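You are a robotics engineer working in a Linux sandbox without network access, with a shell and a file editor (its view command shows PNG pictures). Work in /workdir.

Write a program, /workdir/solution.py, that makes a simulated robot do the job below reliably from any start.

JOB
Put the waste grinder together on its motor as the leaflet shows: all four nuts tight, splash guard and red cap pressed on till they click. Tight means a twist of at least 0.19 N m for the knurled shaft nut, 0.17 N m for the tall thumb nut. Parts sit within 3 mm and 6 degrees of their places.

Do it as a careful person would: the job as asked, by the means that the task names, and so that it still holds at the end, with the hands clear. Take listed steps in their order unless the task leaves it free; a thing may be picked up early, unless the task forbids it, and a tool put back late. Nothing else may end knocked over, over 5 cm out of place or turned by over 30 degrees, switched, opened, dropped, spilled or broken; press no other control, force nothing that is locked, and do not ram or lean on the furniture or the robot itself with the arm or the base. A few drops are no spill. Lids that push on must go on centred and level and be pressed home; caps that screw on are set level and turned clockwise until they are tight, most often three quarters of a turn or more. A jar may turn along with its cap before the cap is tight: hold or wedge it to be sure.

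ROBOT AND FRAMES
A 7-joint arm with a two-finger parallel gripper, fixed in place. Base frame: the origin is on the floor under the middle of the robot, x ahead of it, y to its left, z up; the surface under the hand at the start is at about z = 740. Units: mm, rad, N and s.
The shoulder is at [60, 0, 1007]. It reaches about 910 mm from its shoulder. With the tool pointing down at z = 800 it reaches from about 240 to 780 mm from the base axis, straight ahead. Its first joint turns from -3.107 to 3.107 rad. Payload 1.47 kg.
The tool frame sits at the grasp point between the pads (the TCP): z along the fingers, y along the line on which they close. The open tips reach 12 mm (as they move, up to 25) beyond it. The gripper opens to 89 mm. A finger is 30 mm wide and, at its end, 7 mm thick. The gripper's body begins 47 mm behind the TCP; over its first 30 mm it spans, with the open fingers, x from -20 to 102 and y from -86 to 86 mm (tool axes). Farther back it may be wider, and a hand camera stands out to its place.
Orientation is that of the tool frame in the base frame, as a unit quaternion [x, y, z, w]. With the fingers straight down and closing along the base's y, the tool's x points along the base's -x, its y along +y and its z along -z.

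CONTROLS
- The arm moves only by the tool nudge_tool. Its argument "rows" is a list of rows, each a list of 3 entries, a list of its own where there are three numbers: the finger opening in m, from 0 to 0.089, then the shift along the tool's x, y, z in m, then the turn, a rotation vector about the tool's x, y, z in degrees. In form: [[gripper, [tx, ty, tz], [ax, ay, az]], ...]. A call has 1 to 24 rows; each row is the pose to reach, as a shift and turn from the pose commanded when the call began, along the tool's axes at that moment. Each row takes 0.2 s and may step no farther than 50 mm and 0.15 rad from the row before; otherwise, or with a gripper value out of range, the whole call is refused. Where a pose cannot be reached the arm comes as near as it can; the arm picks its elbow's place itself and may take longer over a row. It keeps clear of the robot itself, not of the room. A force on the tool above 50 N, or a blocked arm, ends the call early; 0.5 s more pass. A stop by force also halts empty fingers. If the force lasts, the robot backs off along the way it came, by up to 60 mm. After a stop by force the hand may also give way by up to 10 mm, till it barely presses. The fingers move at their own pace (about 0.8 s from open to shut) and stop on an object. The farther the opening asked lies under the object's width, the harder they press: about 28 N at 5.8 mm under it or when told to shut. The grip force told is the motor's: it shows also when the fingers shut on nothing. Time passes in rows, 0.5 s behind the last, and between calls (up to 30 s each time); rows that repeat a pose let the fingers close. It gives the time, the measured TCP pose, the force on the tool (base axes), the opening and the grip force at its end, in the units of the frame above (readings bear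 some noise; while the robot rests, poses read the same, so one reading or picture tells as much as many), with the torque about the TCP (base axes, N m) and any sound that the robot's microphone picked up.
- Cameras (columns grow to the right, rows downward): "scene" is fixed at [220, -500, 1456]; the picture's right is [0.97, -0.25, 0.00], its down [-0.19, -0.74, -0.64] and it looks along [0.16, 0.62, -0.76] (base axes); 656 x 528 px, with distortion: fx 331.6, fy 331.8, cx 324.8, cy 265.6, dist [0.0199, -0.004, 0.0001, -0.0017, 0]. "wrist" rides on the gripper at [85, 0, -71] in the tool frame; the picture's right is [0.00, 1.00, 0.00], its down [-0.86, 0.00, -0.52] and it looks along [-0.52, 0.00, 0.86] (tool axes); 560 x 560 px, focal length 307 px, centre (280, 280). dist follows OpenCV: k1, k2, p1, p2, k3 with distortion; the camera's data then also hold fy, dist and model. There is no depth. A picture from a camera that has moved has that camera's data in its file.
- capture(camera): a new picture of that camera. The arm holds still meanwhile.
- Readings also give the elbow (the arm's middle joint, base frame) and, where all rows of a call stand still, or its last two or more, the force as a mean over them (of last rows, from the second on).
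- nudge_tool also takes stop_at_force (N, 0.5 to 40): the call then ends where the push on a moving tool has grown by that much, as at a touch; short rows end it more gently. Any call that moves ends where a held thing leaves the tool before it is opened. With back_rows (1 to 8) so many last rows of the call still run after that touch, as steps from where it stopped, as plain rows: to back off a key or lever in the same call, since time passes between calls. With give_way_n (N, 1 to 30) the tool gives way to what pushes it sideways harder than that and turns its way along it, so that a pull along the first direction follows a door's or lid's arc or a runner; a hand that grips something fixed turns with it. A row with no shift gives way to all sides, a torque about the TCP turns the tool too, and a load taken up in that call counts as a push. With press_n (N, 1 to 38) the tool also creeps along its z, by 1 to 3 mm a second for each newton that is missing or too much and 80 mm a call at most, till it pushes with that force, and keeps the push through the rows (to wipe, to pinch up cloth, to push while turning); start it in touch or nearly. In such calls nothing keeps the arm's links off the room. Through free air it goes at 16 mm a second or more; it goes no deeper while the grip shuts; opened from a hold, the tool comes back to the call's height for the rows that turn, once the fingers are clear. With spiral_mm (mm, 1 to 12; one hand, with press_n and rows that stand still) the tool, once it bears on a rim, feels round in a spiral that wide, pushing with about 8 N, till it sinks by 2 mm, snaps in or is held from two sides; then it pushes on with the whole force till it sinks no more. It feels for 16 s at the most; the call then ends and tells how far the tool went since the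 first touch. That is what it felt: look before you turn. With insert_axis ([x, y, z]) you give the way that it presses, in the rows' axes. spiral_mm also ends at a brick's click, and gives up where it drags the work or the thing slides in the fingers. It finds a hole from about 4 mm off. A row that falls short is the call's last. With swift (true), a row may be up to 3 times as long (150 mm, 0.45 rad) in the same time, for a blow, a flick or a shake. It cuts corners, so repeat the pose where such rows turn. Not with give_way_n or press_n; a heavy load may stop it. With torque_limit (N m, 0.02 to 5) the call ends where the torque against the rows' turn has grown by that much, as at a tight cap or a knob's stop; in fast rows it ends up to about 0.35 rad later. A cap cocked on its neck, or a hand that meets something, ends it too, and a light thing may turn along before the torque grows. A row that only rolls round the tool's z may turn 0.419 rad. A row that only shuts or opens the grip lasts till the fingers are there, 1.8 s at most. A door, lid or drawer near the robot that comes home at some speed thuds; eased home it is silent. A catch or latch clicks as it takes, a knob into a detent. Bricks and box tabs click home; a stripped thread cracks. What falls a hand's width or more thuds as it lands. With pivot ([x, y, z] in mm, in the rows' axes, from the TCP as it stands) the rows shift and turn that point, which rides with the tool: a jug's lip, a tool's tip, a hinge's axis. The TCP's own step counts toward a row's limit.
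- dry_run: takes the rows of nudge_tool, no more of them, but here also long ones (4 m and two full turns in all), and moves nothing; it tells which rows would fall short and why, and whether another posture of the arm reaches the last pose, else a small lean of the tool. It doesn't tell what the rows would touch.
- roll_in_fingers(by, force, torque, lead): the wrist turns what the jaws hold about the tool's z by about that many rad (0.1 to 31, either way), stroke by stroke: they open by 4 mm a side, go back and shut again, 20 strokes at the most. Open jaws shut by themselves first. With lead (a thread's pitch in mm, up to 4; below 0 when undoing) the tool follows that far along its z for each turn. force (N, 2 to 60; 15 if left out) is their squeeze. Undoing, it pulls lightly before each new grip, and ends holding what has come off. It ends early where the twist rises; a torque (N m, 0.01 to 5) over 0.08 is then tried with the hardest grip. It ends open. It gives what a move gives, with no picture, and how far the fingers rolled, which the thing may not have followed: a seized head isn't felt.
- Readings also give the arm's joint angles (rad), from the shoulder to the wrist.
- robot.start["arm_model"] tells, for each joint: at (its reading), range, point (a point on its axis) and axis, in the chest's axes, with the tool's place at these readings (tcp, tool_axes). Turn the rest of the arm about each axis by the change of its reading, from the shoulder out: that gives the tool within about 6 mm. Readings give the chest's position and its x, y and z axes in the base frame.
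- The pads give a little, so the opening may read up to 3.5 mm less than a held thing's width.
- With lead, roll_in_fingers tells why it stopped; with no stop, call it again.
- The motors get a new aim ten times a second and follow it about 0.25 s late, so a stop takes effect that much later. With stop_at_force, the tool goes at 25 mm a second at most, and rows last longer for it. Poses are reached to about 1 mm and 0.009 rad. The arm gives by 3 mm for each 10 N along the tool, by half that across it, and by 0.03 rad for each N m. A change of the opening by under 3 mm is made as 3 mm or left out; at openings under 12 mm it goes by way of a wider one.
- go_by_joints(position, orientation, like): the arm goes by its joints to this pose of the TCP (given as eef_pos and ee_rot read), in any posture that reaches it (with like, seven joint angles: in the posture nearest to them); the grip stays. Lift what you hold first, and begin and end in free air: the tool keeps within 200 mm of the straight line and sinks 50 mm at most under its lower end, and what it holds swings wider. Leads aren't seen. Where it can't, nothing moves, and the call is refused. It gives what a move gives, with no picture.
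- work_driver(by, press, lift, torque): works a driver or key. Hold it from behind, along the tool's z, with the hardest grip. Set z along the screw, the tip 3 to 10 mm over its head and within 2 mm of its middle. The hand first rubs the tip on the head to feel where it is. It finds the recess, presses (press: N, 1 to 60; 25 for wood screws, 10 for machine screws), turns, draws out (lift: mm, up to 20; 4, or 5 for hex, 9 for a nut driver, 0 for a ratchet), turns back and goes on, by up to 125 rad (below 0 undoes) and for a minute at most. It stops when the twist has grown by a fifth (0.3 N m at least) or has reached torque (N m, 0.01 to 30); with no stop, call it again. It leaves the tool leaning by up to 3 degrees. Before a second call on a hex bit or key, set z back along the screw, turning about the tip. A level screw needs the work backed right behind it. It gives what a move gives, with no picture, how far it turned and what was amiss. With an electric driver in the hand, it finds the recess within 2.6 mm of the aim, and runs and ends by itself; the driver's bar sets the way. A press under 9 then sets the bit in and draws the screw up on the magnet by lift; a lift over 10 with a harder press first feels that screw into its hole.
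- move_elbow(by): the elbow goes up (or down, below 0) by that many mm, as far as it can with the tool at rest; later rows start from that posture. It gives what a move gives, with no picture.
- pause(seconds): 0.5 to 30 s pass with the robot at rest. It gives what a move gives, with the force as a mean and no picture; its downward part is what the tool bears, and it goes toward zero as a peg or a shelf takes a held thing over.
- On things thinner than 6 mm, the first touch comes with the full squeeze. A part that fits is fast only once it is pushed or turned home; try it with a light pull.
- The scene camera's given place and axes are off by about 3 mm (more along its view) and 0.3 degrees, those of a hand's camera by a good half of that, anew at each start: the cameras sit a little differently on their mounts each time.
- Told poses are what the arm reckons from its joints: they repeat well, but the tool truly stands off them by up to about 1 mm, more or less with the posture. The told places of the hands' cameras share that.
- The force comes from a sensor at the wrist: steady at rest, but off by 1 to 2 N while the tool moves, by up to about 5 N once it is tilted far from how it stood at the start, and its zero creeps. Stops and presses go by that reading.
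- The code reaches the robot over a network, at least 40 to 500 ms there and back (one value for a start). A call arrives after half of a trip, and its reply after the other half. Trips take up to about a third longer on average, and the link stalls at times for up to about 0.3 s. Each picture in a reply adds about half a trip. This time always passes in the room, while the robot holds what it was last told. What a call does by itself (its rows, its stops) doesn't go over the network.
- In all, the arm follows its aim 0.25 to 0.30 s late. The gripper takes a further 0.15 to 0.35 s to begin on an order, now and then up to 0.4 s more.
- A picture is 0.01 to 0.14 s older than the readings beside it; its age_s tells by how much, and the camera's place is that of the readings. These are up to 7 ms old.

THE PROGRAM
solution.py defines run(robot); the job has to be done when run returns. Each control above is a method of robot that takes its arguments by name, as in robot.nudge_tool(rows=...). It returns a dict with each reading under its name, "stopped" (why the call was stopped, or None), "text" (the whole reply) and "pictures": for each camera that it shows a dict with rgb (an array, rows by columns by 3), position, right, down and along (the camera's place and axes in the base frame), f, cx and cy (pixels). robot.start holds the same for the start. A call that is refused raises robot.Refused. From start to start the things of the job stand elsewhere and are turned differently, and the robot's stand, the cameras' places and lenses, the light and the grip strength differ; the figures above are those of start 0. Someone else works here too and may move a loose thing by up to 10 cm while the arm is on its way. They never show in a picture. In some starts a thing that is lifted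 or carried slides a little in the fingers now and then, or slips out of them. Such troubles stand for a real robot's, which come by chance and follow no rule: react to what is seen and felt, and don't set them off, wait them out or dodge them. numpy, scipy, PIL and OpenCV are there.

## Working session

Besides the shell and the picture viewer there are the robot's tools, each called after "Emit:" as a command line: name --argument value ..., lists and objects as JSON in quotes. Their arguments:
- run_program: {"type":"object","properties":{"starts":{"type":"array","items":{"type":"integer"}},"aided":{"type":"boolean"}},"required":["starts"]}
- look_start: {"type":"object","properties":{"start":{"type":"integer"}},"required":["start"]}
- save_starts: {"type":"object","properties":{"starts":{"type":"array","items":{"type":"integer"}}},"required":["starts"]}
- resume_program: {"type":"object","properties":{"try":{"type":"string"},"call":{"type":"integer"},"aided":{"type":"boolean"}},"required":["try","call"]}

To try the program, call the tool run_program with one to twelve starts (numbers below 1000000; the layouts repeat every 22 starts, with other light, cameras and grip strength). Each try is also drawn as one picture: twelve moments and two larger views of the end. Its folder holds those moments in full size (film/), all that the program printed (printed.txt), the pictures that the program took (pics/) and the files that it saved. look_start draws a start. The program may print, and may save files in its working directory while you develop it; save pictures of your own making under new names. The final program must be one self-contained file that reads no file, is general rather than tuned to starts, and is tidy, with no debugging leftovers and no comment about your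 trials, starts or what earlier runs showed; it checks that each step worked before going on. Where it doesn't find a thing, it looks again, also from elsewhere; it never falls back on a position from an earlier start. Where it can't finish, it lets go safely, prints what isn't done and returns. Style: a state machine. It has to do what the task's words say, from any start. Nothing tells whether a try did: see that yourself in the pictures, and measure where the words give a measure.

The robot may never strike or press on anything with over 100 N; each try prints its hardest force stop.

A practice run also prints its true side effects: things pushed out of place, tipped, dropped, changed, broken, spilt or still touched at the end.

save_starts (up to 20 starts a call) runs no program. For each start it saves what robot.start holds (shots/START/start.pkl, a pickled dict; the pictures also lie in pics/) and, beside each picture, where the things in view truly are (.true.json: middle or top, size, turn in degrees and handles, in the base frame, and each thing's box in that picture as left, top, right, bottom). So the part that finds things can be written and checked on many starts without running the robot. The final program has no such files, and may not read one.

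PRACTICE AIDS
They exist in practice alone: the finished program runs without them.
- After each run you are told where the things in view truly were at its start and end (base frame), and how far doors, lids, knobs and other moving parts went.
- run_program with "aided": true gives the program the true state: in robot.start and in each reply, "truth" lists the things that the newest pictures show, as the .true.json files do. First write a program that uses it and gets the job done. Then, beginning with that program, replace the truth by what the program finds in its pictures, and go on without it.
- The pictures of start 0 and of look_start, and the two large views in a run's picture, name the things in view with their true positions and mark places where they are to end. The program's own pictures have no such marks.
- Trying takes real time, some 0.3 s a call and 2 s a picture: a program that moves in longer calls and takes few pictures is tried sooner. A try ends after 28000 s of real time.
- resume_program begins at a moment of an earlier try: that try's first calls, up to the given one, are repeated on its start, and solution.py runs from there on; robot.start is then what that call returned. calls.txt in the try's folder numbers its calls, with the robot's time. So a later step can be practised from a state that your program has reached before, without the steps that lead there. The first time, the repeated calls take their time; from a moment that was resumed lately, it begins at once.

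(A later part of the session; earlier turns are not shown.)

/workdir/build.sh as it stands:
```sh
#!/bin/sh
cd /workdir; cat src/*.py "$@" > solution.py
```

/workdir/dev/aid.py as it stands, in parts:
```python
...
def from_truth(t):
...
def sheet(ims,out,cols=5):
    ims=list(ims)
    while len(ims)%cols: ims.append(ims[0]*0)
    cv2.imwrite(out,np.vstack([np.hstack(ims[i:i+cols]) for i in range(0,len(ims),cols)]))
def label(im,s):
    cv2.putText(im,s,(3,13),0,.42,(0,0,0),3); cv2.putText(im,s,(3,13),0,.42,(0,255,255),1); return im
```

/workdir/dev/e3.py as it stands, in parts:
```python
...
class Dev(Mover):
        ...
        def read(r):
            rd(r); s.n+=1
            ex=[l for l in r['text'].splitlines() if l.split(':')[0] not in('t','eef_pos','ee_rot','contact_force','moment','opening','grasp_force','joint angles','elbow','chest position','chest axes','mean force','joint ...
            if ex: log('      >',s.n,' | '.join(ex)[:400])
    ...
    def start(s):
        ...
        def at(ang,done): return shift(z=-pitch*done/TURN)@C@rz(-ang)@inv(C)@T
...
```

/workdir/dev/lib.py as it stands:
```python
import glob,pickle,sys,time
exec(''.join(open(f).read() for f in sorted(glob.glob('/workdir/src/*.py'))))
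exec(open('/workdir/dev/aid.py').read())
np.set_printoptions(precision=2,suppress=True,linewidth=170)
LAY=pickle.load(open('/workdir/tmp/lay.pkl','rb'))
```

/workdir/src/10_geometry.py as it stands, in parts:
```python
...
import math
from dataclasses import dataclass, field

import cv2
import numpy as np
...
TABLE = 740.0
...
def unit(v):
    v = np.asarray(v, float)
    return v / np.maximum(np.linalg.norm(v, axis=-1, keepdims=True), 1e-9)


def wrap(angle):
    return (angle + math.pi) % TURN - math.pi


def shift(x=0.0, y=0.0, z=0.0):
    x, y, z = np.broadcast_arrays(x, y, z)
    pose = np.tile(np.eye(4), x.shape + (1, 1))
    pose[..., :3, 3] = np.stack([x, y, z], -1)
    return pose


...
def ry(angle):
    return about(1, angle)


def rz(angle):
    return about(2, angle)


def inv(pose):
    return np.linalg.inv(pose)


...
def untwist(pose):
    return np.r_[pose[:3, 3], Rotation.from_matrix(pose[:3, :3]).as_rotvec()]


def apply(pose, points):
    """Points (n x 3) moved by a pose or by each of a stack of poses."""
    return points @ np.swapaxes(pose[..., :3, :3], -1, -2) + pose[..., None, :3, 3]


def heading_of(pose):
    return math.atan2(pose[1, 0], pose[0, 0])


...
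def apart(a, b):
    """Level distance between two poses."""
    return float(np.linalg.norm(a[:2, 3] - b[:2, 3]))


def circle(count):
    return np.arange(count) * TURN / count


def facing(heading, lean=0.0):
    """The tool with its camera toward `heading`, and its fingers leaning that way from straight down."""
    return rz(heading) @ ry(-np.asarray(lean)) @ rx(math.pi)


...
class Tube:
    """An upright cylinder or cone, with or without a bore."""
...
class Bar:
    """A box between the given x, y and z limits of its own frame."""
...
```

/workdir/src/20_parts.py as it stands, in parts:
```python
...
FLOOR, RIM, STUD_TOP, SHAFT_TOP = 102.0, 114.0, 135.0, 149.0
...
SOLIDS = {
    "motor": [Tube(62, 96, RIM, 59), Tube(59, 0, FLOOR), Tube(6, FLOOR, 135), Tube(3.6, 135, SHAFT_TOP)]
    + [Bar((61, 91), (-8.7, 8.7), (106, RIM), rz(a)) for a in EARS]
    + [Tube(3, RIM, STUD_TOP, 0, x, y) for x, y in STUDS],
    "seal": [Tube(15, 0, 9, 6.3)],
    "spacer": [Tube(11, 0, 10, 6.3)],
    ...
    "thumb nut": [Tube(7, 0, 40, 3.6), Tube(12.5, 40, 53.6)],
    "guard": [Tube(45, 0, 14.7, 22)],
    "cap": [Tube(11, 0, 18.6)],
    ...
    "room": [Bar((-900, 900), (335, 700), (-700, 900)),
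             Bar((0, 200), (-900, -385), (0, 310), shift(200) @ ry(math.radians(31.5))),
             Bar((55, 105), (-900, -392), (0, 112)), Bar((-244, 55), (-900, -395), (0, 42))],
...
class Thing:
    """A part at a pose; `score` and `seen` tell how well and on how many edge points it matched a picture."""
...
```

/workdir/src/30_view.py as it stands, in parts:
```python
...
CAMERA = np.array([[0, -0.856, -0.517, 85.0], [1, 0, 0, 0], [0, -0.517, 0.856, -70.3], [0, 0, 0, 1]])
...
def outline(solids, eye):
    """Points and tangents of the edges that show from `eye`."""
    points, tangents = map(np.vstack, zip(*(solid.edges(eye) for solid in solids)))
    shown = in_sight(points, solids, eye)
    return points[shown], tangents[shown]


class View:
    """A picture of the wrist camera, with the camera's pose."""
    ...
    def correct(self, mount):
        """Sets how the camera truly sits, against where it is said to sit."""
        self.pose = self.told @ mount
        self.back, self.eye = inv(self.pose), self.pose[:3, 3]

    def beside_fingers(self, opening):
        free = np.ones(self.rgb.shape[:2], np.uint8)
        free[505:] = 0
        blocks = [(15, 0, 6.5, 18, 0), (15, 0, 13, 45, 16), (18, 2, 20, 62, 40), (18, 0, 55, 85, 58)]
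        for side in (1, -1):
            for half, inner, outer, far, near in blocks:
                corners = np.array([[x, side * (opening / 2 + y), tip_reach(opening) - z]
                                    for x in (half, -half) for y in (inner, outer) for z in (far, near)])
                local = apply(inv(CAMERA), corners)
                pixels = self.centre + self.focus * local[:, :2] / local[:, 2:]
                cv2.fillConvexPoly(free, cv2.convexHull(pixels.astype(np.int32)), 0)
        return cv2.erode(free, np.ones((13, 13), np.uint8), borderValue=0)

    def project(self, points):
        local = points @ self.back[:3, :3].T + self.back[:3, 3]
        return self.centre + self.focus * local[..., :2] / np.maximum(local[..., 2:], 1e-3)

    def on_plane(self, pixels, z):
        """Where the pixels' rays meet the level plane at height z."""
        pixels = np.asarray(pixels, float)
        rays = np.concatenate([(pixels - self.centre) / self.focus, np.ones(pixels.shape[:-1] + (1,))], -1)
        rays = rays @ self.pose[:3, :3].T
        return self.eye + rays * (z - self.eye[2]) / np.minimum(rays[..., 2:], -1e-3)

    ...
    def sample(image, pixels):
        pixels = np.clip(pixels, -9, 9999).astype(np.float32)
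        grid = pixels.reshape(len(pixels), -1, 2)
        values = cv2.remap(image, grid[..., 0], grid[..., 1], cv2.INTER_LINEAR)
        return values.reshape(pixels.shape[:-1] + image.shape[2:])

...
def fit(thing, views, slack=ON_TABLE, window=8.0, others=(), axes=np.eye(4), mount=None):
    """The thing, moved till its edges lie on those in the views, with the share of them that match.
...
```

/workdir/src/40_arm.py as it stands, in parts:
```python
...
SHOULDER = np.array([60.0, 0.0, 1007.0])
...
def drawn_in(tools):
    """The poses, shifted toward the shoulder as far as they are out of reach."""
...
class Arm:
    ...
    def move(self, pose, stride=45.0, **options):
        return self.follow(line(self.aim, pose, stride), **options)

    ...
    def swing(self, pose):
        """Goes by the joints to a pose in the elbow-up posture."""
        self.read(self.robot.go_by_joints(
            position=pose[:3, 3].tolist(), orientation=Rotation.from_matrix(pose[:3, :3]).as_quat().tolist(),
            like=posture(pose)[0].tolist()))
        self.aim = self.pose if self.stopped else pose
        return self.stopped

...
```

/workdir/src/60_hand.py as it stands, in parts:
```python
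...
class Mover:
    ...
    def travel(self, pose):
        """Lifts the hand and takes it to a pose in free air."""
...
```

```bash
cd /workdir
cat > tmp/t4.py <<'E'
exec(open('/workdir/dev/lib.py').read())
for L in range(22):
    B=[from_truth(t) for t in LAY[L] if t['name']=='grinder motor'][0].pose
    o=[]
    for s in range(L,80,22):
        d=pickle.load(open(f'shots/{s}/start.pkl','rb')); p=np.array(d['eef_pos'])-SHOULDER
        o.append('%.2f/%d/%d'%(math.atan2(p[1],p[0]),np.hypot(*p[:2]),p[2]))
    m=B[:3,3]-SHOULDER
    print(L,'motor az %.2f r %d'%(math.atan2(m[1],m[0]),np.hypot(*m[:2])),'sh',apply(inv(B),SHOULDER[None])[0][:2].round(),o)
ims=[]
for s in (0,2,3,4,6,7,8,9):
    P=pickle.load(open(f'runs/010_start{s}/survey.pkl','rb'))
    B=[from_truth(t) for t in LAY[s] if t['name']=='grinder motor'][0].pose
    v=View(P[1][1],P[1][2])
    y,x=np.meshgrid(np.arange(400,-560,-2.),np.arange(520,-300,-2.))
    W=apply(B,np.stack([x,y,0*x],-1).reshape(-1,3)).reshape(x.shape+(3,))
    im=v.sample(v.rgb,v.project(W))[...,::-1].copy()
    for k in range(-500,600,100):
        im[(np.abs(x-k)<1)&(y%8<3)]=(0,255,0); im[(np.abs(y-k)<1)&(x%8<3)]=(0,255,0)
    im[(np.abs(x)<1)|(np.abs(y)<1)]=(0,0,255)
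    ims.append(label(im,str(s)))
sheet(ims,'tmp/a.png',4)
E
python3 tmp/t4.py
```

```text
0 motor az 0.12 r 435 sh [-432.  -50.] ['-0.12/315/97', '1.03/352/150', '0.71/415/87', '0.44/336/109']
1 motor az 0.93 r 657 sh [-651.  -93.] ['1.08/376/132', '0.18/393/146', '0.99/400/68', '0.19/332/107']
2 motor az 0.86 r 552 sh [-551.  -42.] ['1.53/364/71', '0.53/481/88', '0.55/402/65', '1.26/388/168']
3 motor az 0.33 r 457 sh [-432. -150.] ['0.25/350/161', '-0.43/371/96', '1.05/387/94', '-0.38/335/129']
4 motor az 0.52 r 499 sh [-432. -250.] ['1.08/347/170', '0.88/493/66', '0.70/415/62', '0.73/392/115']
5 motor az 0.77 r 650 sh [-651.    8.] ['1.00/417/159', '1.44/379/159', '0.09/364/78', '1.29/507/100']
6 motor az 0.09 r 534 sh [-532.  -50.] ['0.68/414/72', '0.03/397/136', '-0.34/337/129', '0.01/332/93']
7 motor az 0.68 r 556 sh [-432. -350.] ['0.64/387/111', '0.20/332/143', '0.12/331/157', '1.61/356/135']
8 motor az 0.00 r 432 sh [-432.    0.] ['-0.07/332/124', '-0.50/409/70', '0.02/328/82', '0.41/263/153']
9 motor az 1.04 r 568 sh [-550. -142.] ['1.68/415/124', '1.67/416/126', '1.09/368/142', '1.18/406/142']
10 motor az 0.77 r 501 sh [-501.    8.] ['-0.21/373/88', '-0.00/359/109', '0.74/475/87', '0.67/478/161']
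11 motor az 1.00 r 666 sh [-651. -142.] ['1.33/488/116', '1.12/471/72', '0.59/411/82', '1.57/455/155']
12 motor az 1.06 r 520 sh [-501. -142.] ['0.58/468/141', '1.22/395/121', '1.27/467/156', '1.07/383/168']
13 motor az 0.87 r 502 sh [-500.  -42.] ['0.56/312/84', '0.47/408/92', '0.81/480/110', '1.09/406/90']
14 motor az 1.04 r 568 sh [-550. -142.] ['0.90/411/157', '0.52/481/150', '1.65/367/63']
15 motor az -0.86 r 552 sh [-551.   42.] ['-0.73/423/114', '-0.49/408/162', '0.08/260/172']
16 motor az 0.94 r 607 sh [-601.  -92.] ['1.36/480/140', '1.71/395/93', '1.13/443/86']
17 motor az 0.86 r 602 sh [-601.  -42.] ['1.38/362/94', '1.03/347/87', '0.95/441/167']
18 motor az 0.52 r 499 sh [-432. -250.] ['0.60/445/110', '0.30/333/104', '-0.22/332/135']
19 motor az 0.00 r 532 sh [-532.    0.] ['-0.52/386/67', '-0.41/426/110', '0.54/365/90']
20 motor az 0.86 r 552 sh [-551.  -42.] ['1.37/411/143', '0.48/337/123', '0.10/356/163']
21 motor az 0.30 r 505 sh [-482. -150.] ['0.64/449/163', '0.89/473/81', '0.83/489/110']
```

View /workdir/tmp/a.png

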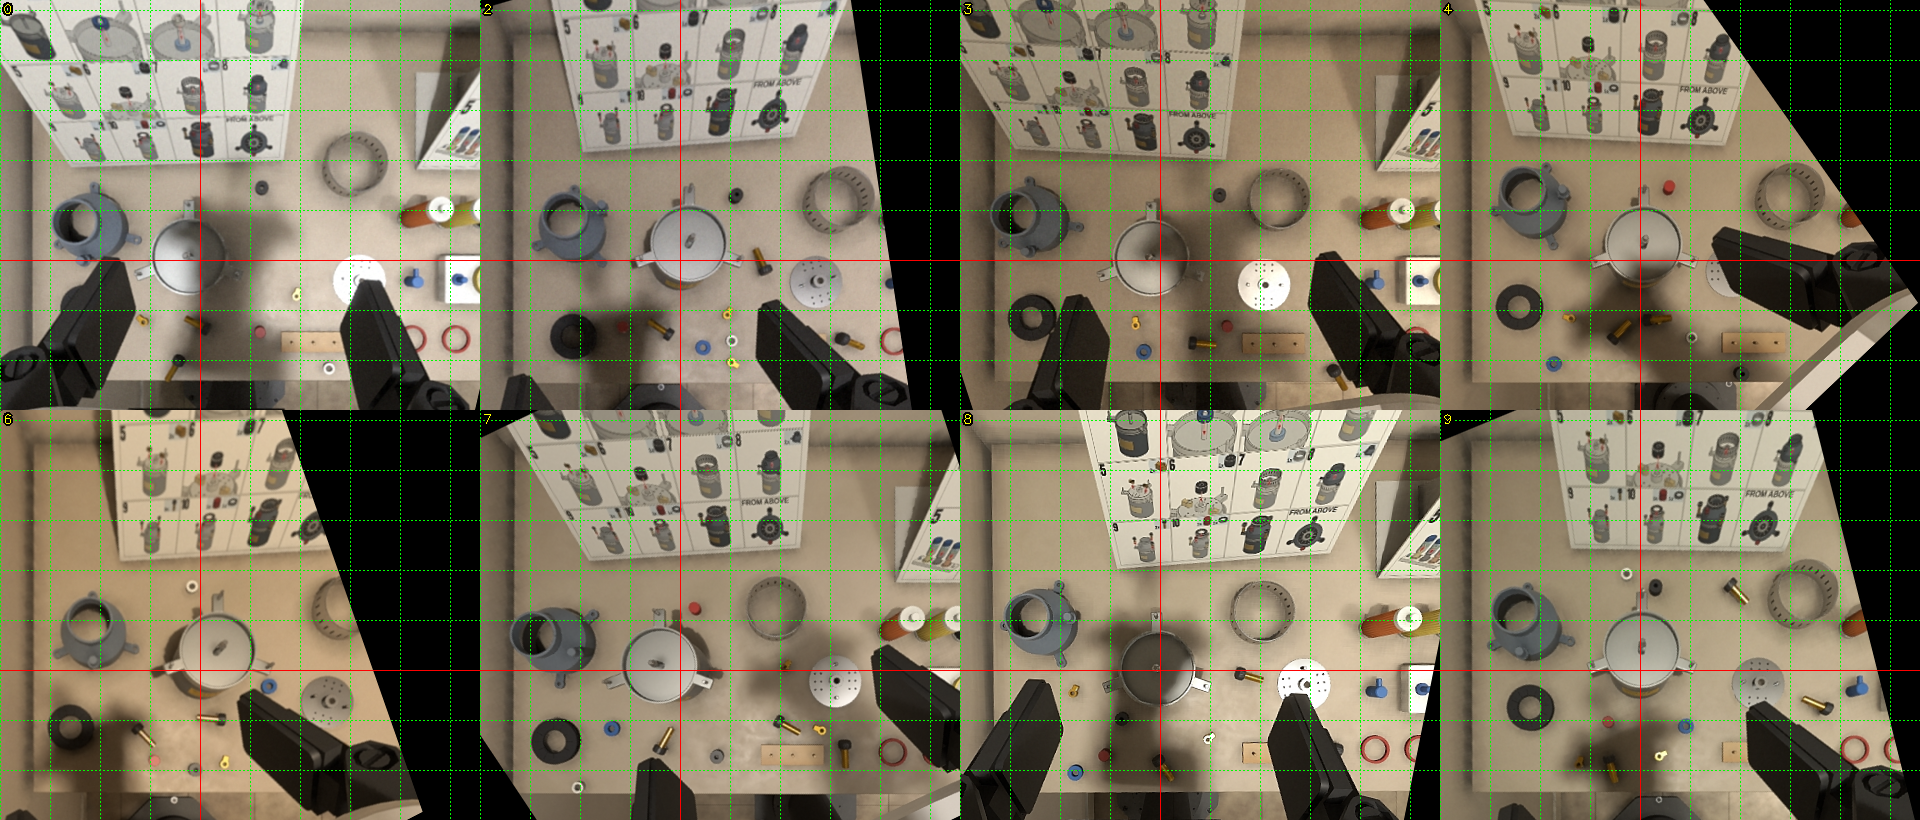

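```bash
cd /workdir && python3 - <<'E'
p='/workdir/src/20_parts.py'; s=open(p).read()
s=s.replace('''"guard": [Tube(45, 0, 14.7, 22)]''','''"guard": [Tube(45, 0, 11.7, 40), Tube(45, 11.7, 14.7, 22)]''')
s=s.replace('''Bar((0, 200), (-900, -385), (0, 310), shift(200)''','''Bar((0, 200), (-900, -428), (0, 310), shift(180)''')
open(p,'w').write(s)
E
cat > src/35_find.py <<'E'


# ---------------------------------------------------------------- finding things

LYING = shift(z=6.9) @ ry(math.radians(82))
ABOVE = np.array([0, 0, 1e4])


@dataclass
class Look:
    """What marks a kind: its edges at `level`, tried in `yaws`, then all its edges in `spins`."""
    level: float
    yaws: tuple = (0.0,)
    spins: tuple = (0.0,)
    rest: np.ndarray = field(default_factory=lambda: np.eye(4))


LOOKS = {
    "motor": Look(RIM, spins=circle(240)), "hopper": Look(81.5, spins=circle(180)), "ring": Look(40),
    "plate": Look(4, spins=circle(90)[:45]), "guard": Look(14.7), "holder": Look(8.5, circle(90)[:45]),
    "thumb nut": Look(10, circle(32), rest=shift(-27) @ LYING), "seal": Look(9), "shaft nut": Look(16),
    "cap": Look(18.6), "spacer": Look(10), "lug": Look(11, circle(20)),
}


def edge_field(image, valid):
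    """Each pixel's edge as the cosine and sine of twice its direction, scaled by its clearness."""
    gx, gy = cv2.Sobel(image, -1, 1, 0) / 8, cv2.Sobel(image, -1, 0, 1) / 8
    field = np.dstack([(gy * gy - gx * gx).sum(2), -2 * (gx * gy).sum(2)])
    size = np.linalg.norm(field, axis=2) + 1e-6
    clear = np.clip((np.sqrt(size) / (image.mean(2) + 25) - 0.015) / 0.06, 0, 1) * valid
    return field * (clear / size)[..., None].astype(np.float32)


def doubled(directions):
    x, y = np.moveaxis(unit(directions), -1, 0)
    return np.stack([x * x - y * y, 2 * x * y], -1)


def stencil(kind, yaw, grain):
    """A kernel that answers the kind's edges in a plan view."""
    look = LOOKS[kind]
    pose = rz(yaw) @ look.rest
    solids = SOLIDS[kind] if len(look.spins) == 1 else [s for s in SOLIDS[kind] if not s.middle[:2].any()]
    points, tangents = outline(solids, apply(inv(pose), ABOVE[None])[0])
    points, tangents = apply(pose, points), tangents @ pose[:3, :3].T
    keep = (np.abs(points[:, 2] - look.level) < (16 if kind == "thumb nut" else 0.5)) & (np.abs(tangents[:, 2]) < 0.8)
    cells = np.round(points[keep, :2] / grain).astype(int)
    half = np.abs(cells).max()
    kernel = np.zeros((2 * half + 1, 2 * half + 1, 2), np.float32)
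    np.add.at(kernel, (cells[:, 1] + half, cells[:, 0] + half), doubled(tangents[keep, :2]) / keep.sum())
    return kernel


def seeds(view, kind, allowed, count):
    """Poses at which the kind's stencil answers most, best first."""
    look = LOOKS[kind]
    height = view.eye[2] - TABLE - look.level
    grain = max(height / view.focus, 0.9) * (1.4 if kind == "holder" else 1)
    steps = np.arange(-1.15 * height, 1.15 * height, grain)
    middle = view.on_plane(view.centre - [0, 50], TABLE + look.level)
    plane = middle + np.stack([*np.meshgrid(steps, steps), np.zeros((len(steps),) * 2)], -1)
    pixels = view.project(plane)
    valid = view.sample(view.free, pixels) > 0
    field = edge_field(view.sample(view.smooth, pixels), valid)
    answers = np.array([sum(cv2.filter2D(field[..., k], -1, kernel[..., k]) for k in (0, 1))
                        for kernel in (stencil(kind, yaw, grain) for yaw in look.yaws)])
    best = answers.max(0)
    rows, columns = np.nonzero((best > 0.25) & (best >= cv2.dilate(best, np.ones((11, 11)))))
    spots = [(best[i, j], i, j) for i, j in zip(rows, columns) if allowed(plane[i, j])]
    return [shift(*plane[i, j, :2], TABLE) @ rz(look.yaws[answers[:, i, j].argmax()]) @ look.rest
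            for _, i, j in sorted(spots, reverse=True)[:count]]


def likeliest(views, kind, poses, eye=ABOVE):
    """Of many poses, the one at which the kind's edges, as they show from `eye`, lie best on those in the views."""
    points, tangents = outline(SOLIDS[kind], eye)
    answers = 0
    for view in views:
        pixels = view.project(apply(poses, points))
        along = view.project(apply(poses, points + 0.1 * tangents)) - pixels
        answers += (view.sample(view.field, pixels) * doubled(along)).sum((1, 2))
    return poses[answers.argmax()]


def candidates(view, kind, allowed, count, others=()):
    """The kind, fitted at its best seeds in a view."""
    found = []
    for pose in seeds(view, kind, allowed, count):
        if len(LOOKS[kind].spins) > 1:
            pose = fit(Thing(kind, pose), [view], (9, 9, 0.03, 1e-4, 1e-4, 1e-4), 3, others).pose
            pose = likeliest([view], kind, pose @ rz(LOOKS[kind].spins))
        found.append(fit(Thing(kind, pose), [view], window=3, others=others))
    return found


def find_leaflet(views, bench):
    x, y, yaw = (each.ravel() for each in np.meshgrid(
        np.arange(160, 270, 4.0), np.arange(-170, 130, 4.0), np.radians(np.arange(-7, 7.1, 1))))
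    pose = likeliest(views, "leaflet", bench @ shift(x, y) @ rz(yaw), np.array([-1e4, 0, 1e4]))
    return fit(Thing("leaflet", pose), views, window=4)
E
python3 - <<'E'
p='/workdir/src/30_view.py'; s=open(p).read()
s=s.replace('''    def beside_fingers(self''','''    @cached_property
    def field(self):
        return cv2.GaussianBlur(edge_field(self.smooth, self.free), (0, 0), 1.0)

    def beside_fingers(self''')
open(p,'w').write(s)
p='/workdir/src/10_geometry.py'; s=open(p).read()
s=s.replace("from dataclasses import dataclass, field\n","from dataclasses import dataclass, field\nfrom functools import cached_property\n")
open(p,'w').write(s)
E
cat > tmp/t5.py <<'E'
exec(open('/workdir/dev/lib.py').read())
for s in range(11):
    P=pickle.load(open(f'runs/010_start{s}/survey.pkl','rb'))
    M=[from_truth(t) for t in LAY[s] if t['name']=='grinder motor'][0]; o=[]; t0=time.time()
    V=[View(p[1],p[2]) for p in P]
    for v in V[:6]:
        C=sorted(candidates(v,'motor',lambda p:True,4),key=lambda c:-c.score)
        o.append(' '.join(('*' if apart(c.pose,M.pose)<6 and abs(wrap(heading_of(c.pose)-heading_of(M.pose)))<.05 else '?' if apart(c.pose,M.pose)<6 else '')+'%.2f/%d'%(c.score,c.seen) for c in C[:2]))
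    print(s,' | '.join(o),'%.1fs'%(time.time()-t0)); t0=time.time()
    l=find_leaflet(V[1:6],M.pose); tl=[t for t in LAY[s] if t['name']=='leaflet'][0]; T=shift(*tl['centre'][:2],740)@rz(math.radians(tl['yaw']+90))@shift(-96.5)
    print('     leaflet %.2f'%l.score,l.seen,untwist(inv(T)@l.pose)[[0,1,5]]*[1,1,57],'%.1fs'%(time.time()-t0))
E
python3 tmp/t5.py
```

```text
0 *0.57/650 0.27/683 | *0.60/527 0.26/565 | *0.73/254 0.15/551 | *0.67/471 0.14/610 | *0.69/391 0.21/582 | *0.68/395 4.1s
     leaflet 0.51 277 [ 4.68 -0.32 -0.13] 3.2s
1 *0.69/476 0.33/566 | *0.69/637 0.24/654 | 0.22/514 0.19/641 | *0.71/591 0.20/595 | *0.63/536 0.19/500 |  3.4s
     leaflet 0.63 176 [13.15  4.63 -0.81] 3.4s
2 *0.63/701 0.39/684 | *0.66/613 0.29/581 | *0.73/255 0.21/611 | *0.69/598 0.31/640 | ?0.76/408 0.20/554 | *0.69/399 4.0s
     leaflet 0.79 170 [2.61 1.46 0.3 ] 3.3s
3 *0.60/624 0.25/673 | *0.68/538 0.27/641 | *0.77/277 0.15/496 | *0.64/429 0.23/582 | ?0.58/443 0.24/487 | *0.66/461 3.7s
     leaflet 0.71 236 [ 0.81 -0.3   0.13] 3.4s
4 *0.69/678 0.41/674 | *0.69/601 0.33/676 | ?0.67/530 0.31/599 | *0.74/442 0.28/574 | *0.63/425 0.22/517 | *0.66/452 0.23/523 4.1s
     leaflet 0.70 189 [ 4.32 -1.08  0.19] 3.4s
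5 0.56/677 0.42/662 | *0.60/621 0.23/639 | ?0.72/265 0.21/403 | *0.66/637 0.28/631 | ?0.73/407 0.21/404 | *0.65/399 4.0s
     leaflet 0.62 181 [ 4.39 -0.99 -0.24] 3.3s
6 0.32/418 0.16/489 | *0.62/611 0.26/526 | *0.71/257 0.19/584 | *0.69/576 0.28/624 | *0.72/407 0.19/523 | *0.66/417 0.34/398 4.5s
     leaflet 0.82 158 [2.66 0.38 0.23] 3.2s
7 *0.71/648 0.32/668 | *0.71/598 0.26/665 | *0.66/639 0.14/516 | *0.72/432 0.30/500 | *0.66/435 0.24/575 | *0.71/517 3.8s
     leaflet 0.74 188 [-0.73  0.66 -0.43] 3.3s
8 *0.71/605 ?0.37/610 | *0.71/525 0.37/679 | *0.77/248 0.22/582 | *0.69/559 0.30/629 | *0.78/408 0.22/542 | *0.77/368 0.20/540 4.2s
     leaflet 0.67 244 [ 4.99 -6.22  0.34] 3.2s
9 *0.69/672 0.40/675 | *0.67/587 0.21/634 | 0.17/628 0.12/642 | *0.66/557 0.19/574 | *0.64/478 0.16/499 | 0.24/645 0.24/626 3.7s
     leaflet 0.53 242 [6.48 0.34 0.77] 3.2s
10 0.26/674 0.26/675 | 0.31/463 0.29/546 | *0.70/250 0.13/562 | *0.76/577 0.15/591 | 0.20/608 0.14/604 | 0.31/621 0.28/612 3.6s
     leaflet 0.62 247 [ 2.75  0.2  -0.66] 3.4s
```

```bash
cd /workdir && cat > src/70_look.py <<'E'


# ---------------------------------------------------------------- looking round

LOOKOUTS = [(-170, -220), (-170, 130), (50, 130), (50, -170), (-130, -40), (150, -40), (150, -300), (-40, 220)]


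def outward(point):
    return math.atan2(point[1] - SHOULDER[1], point[0] - SHOULDER[0])


class Looker(Mover):
    """Finds the bench and keeps track of the things on it."""

    def draw_in(self):
        """Brings the hand near the shoulder, where no wall is, and the elbow up."""
        self.home = shift(*SHOULDER) @ rz(outward(self.arm.pose[:3, 3])) @ shift(270, 0, 150)
        self.arm.move(shift(*(self.home - self.arm.pose)[:3, 3]) @ self.arm.pose)
        self.arm.swing(self.home @ facing(0))

    def spot_motor(self, lean):
        """The likeliest motor in pictures from near the shoulder."""
        found = []
        for heading in (0, 0.75, -0.75):
            self.arm.swing(self.home @ shift(60, 0, 60) @ facing(heading, lean))
            view = self.arm.picture()
            found += candidates(view, "motor", lambda point: 250 < np.hypot(*(point - SHOULDER)[:2]) < 850, 4)
        return max((each for each in found if each.seen > 300), key=lambda each: each.score, default=None)

    def measure_motor(self, motor):
        """The motor, measured from three sides; this also shows how the camera sits on the hand."""
        over = drawn_in(shift(*motor.pose[:2, 3], TABLE + 205) @ facing(outward(motor.pose[:3, 3])))
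        views = []
        for roll in (-2.1, 0, 2.1):
            self.travel(over @ rz(roll))
            views.append(self.arm.picture())
        motor = Thing("motor", likeliest(views, "motor", motor.pose @ rz(LOOKS["motor"].spins)))
        self.arm.mount = np.eye(4)
        for window in (12, 3):
            motor = fit(motor, views, window=window, mount=self.arm.mount)
        return motor

    def look_down(self, x, y):
        """A picture from high over a place in the bench frame."""
        point = (self.bench @ shift(x, y))[:3, 3]
        eye = shift(*SHOULDER[:2], TABLE + 390) @ rz(outward(point)) @ shift(max(np.hypot(*(point - SHOULDER)[:2]), 380))
        tool = eye @ facing(0, 0.54)
        self.travel(drawn_in(shift(*(eye - tool @ CAMERA)[:3, 3]) @ tool))
        return self.arm.picture()
E
cat > dev/r3.py <<'E'
import pickle
def run(robot):
    d=Looker(robot); a=d.arm; pics=[]
    def picture():
        r=robot.capture(camera='wrist'); pics.append((r['pictures']['wrist'],a.opening,r['truth']))
        v=View(r['pictures']['wrist'],a.opening); v.correct(a.mount); return v
    a.picture=picture
    d.draw_in(); m=d.spot_motor(.8); s0=m.score
    d.built=[m]; m=d.measure_motor(m); d.built=[m]; d.bench=m.pose; d.room=[Thing('room',m.pose)]
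    for x,y in LOOKOUTS: d.look_down(x,y)
    pickle.dump((pics,a.mount,m.pose,s0,m.score),open('survey.pkl','wb'))
E
./build.sh dev/aid.py dev/r3.py
```

```text
(no output)
```

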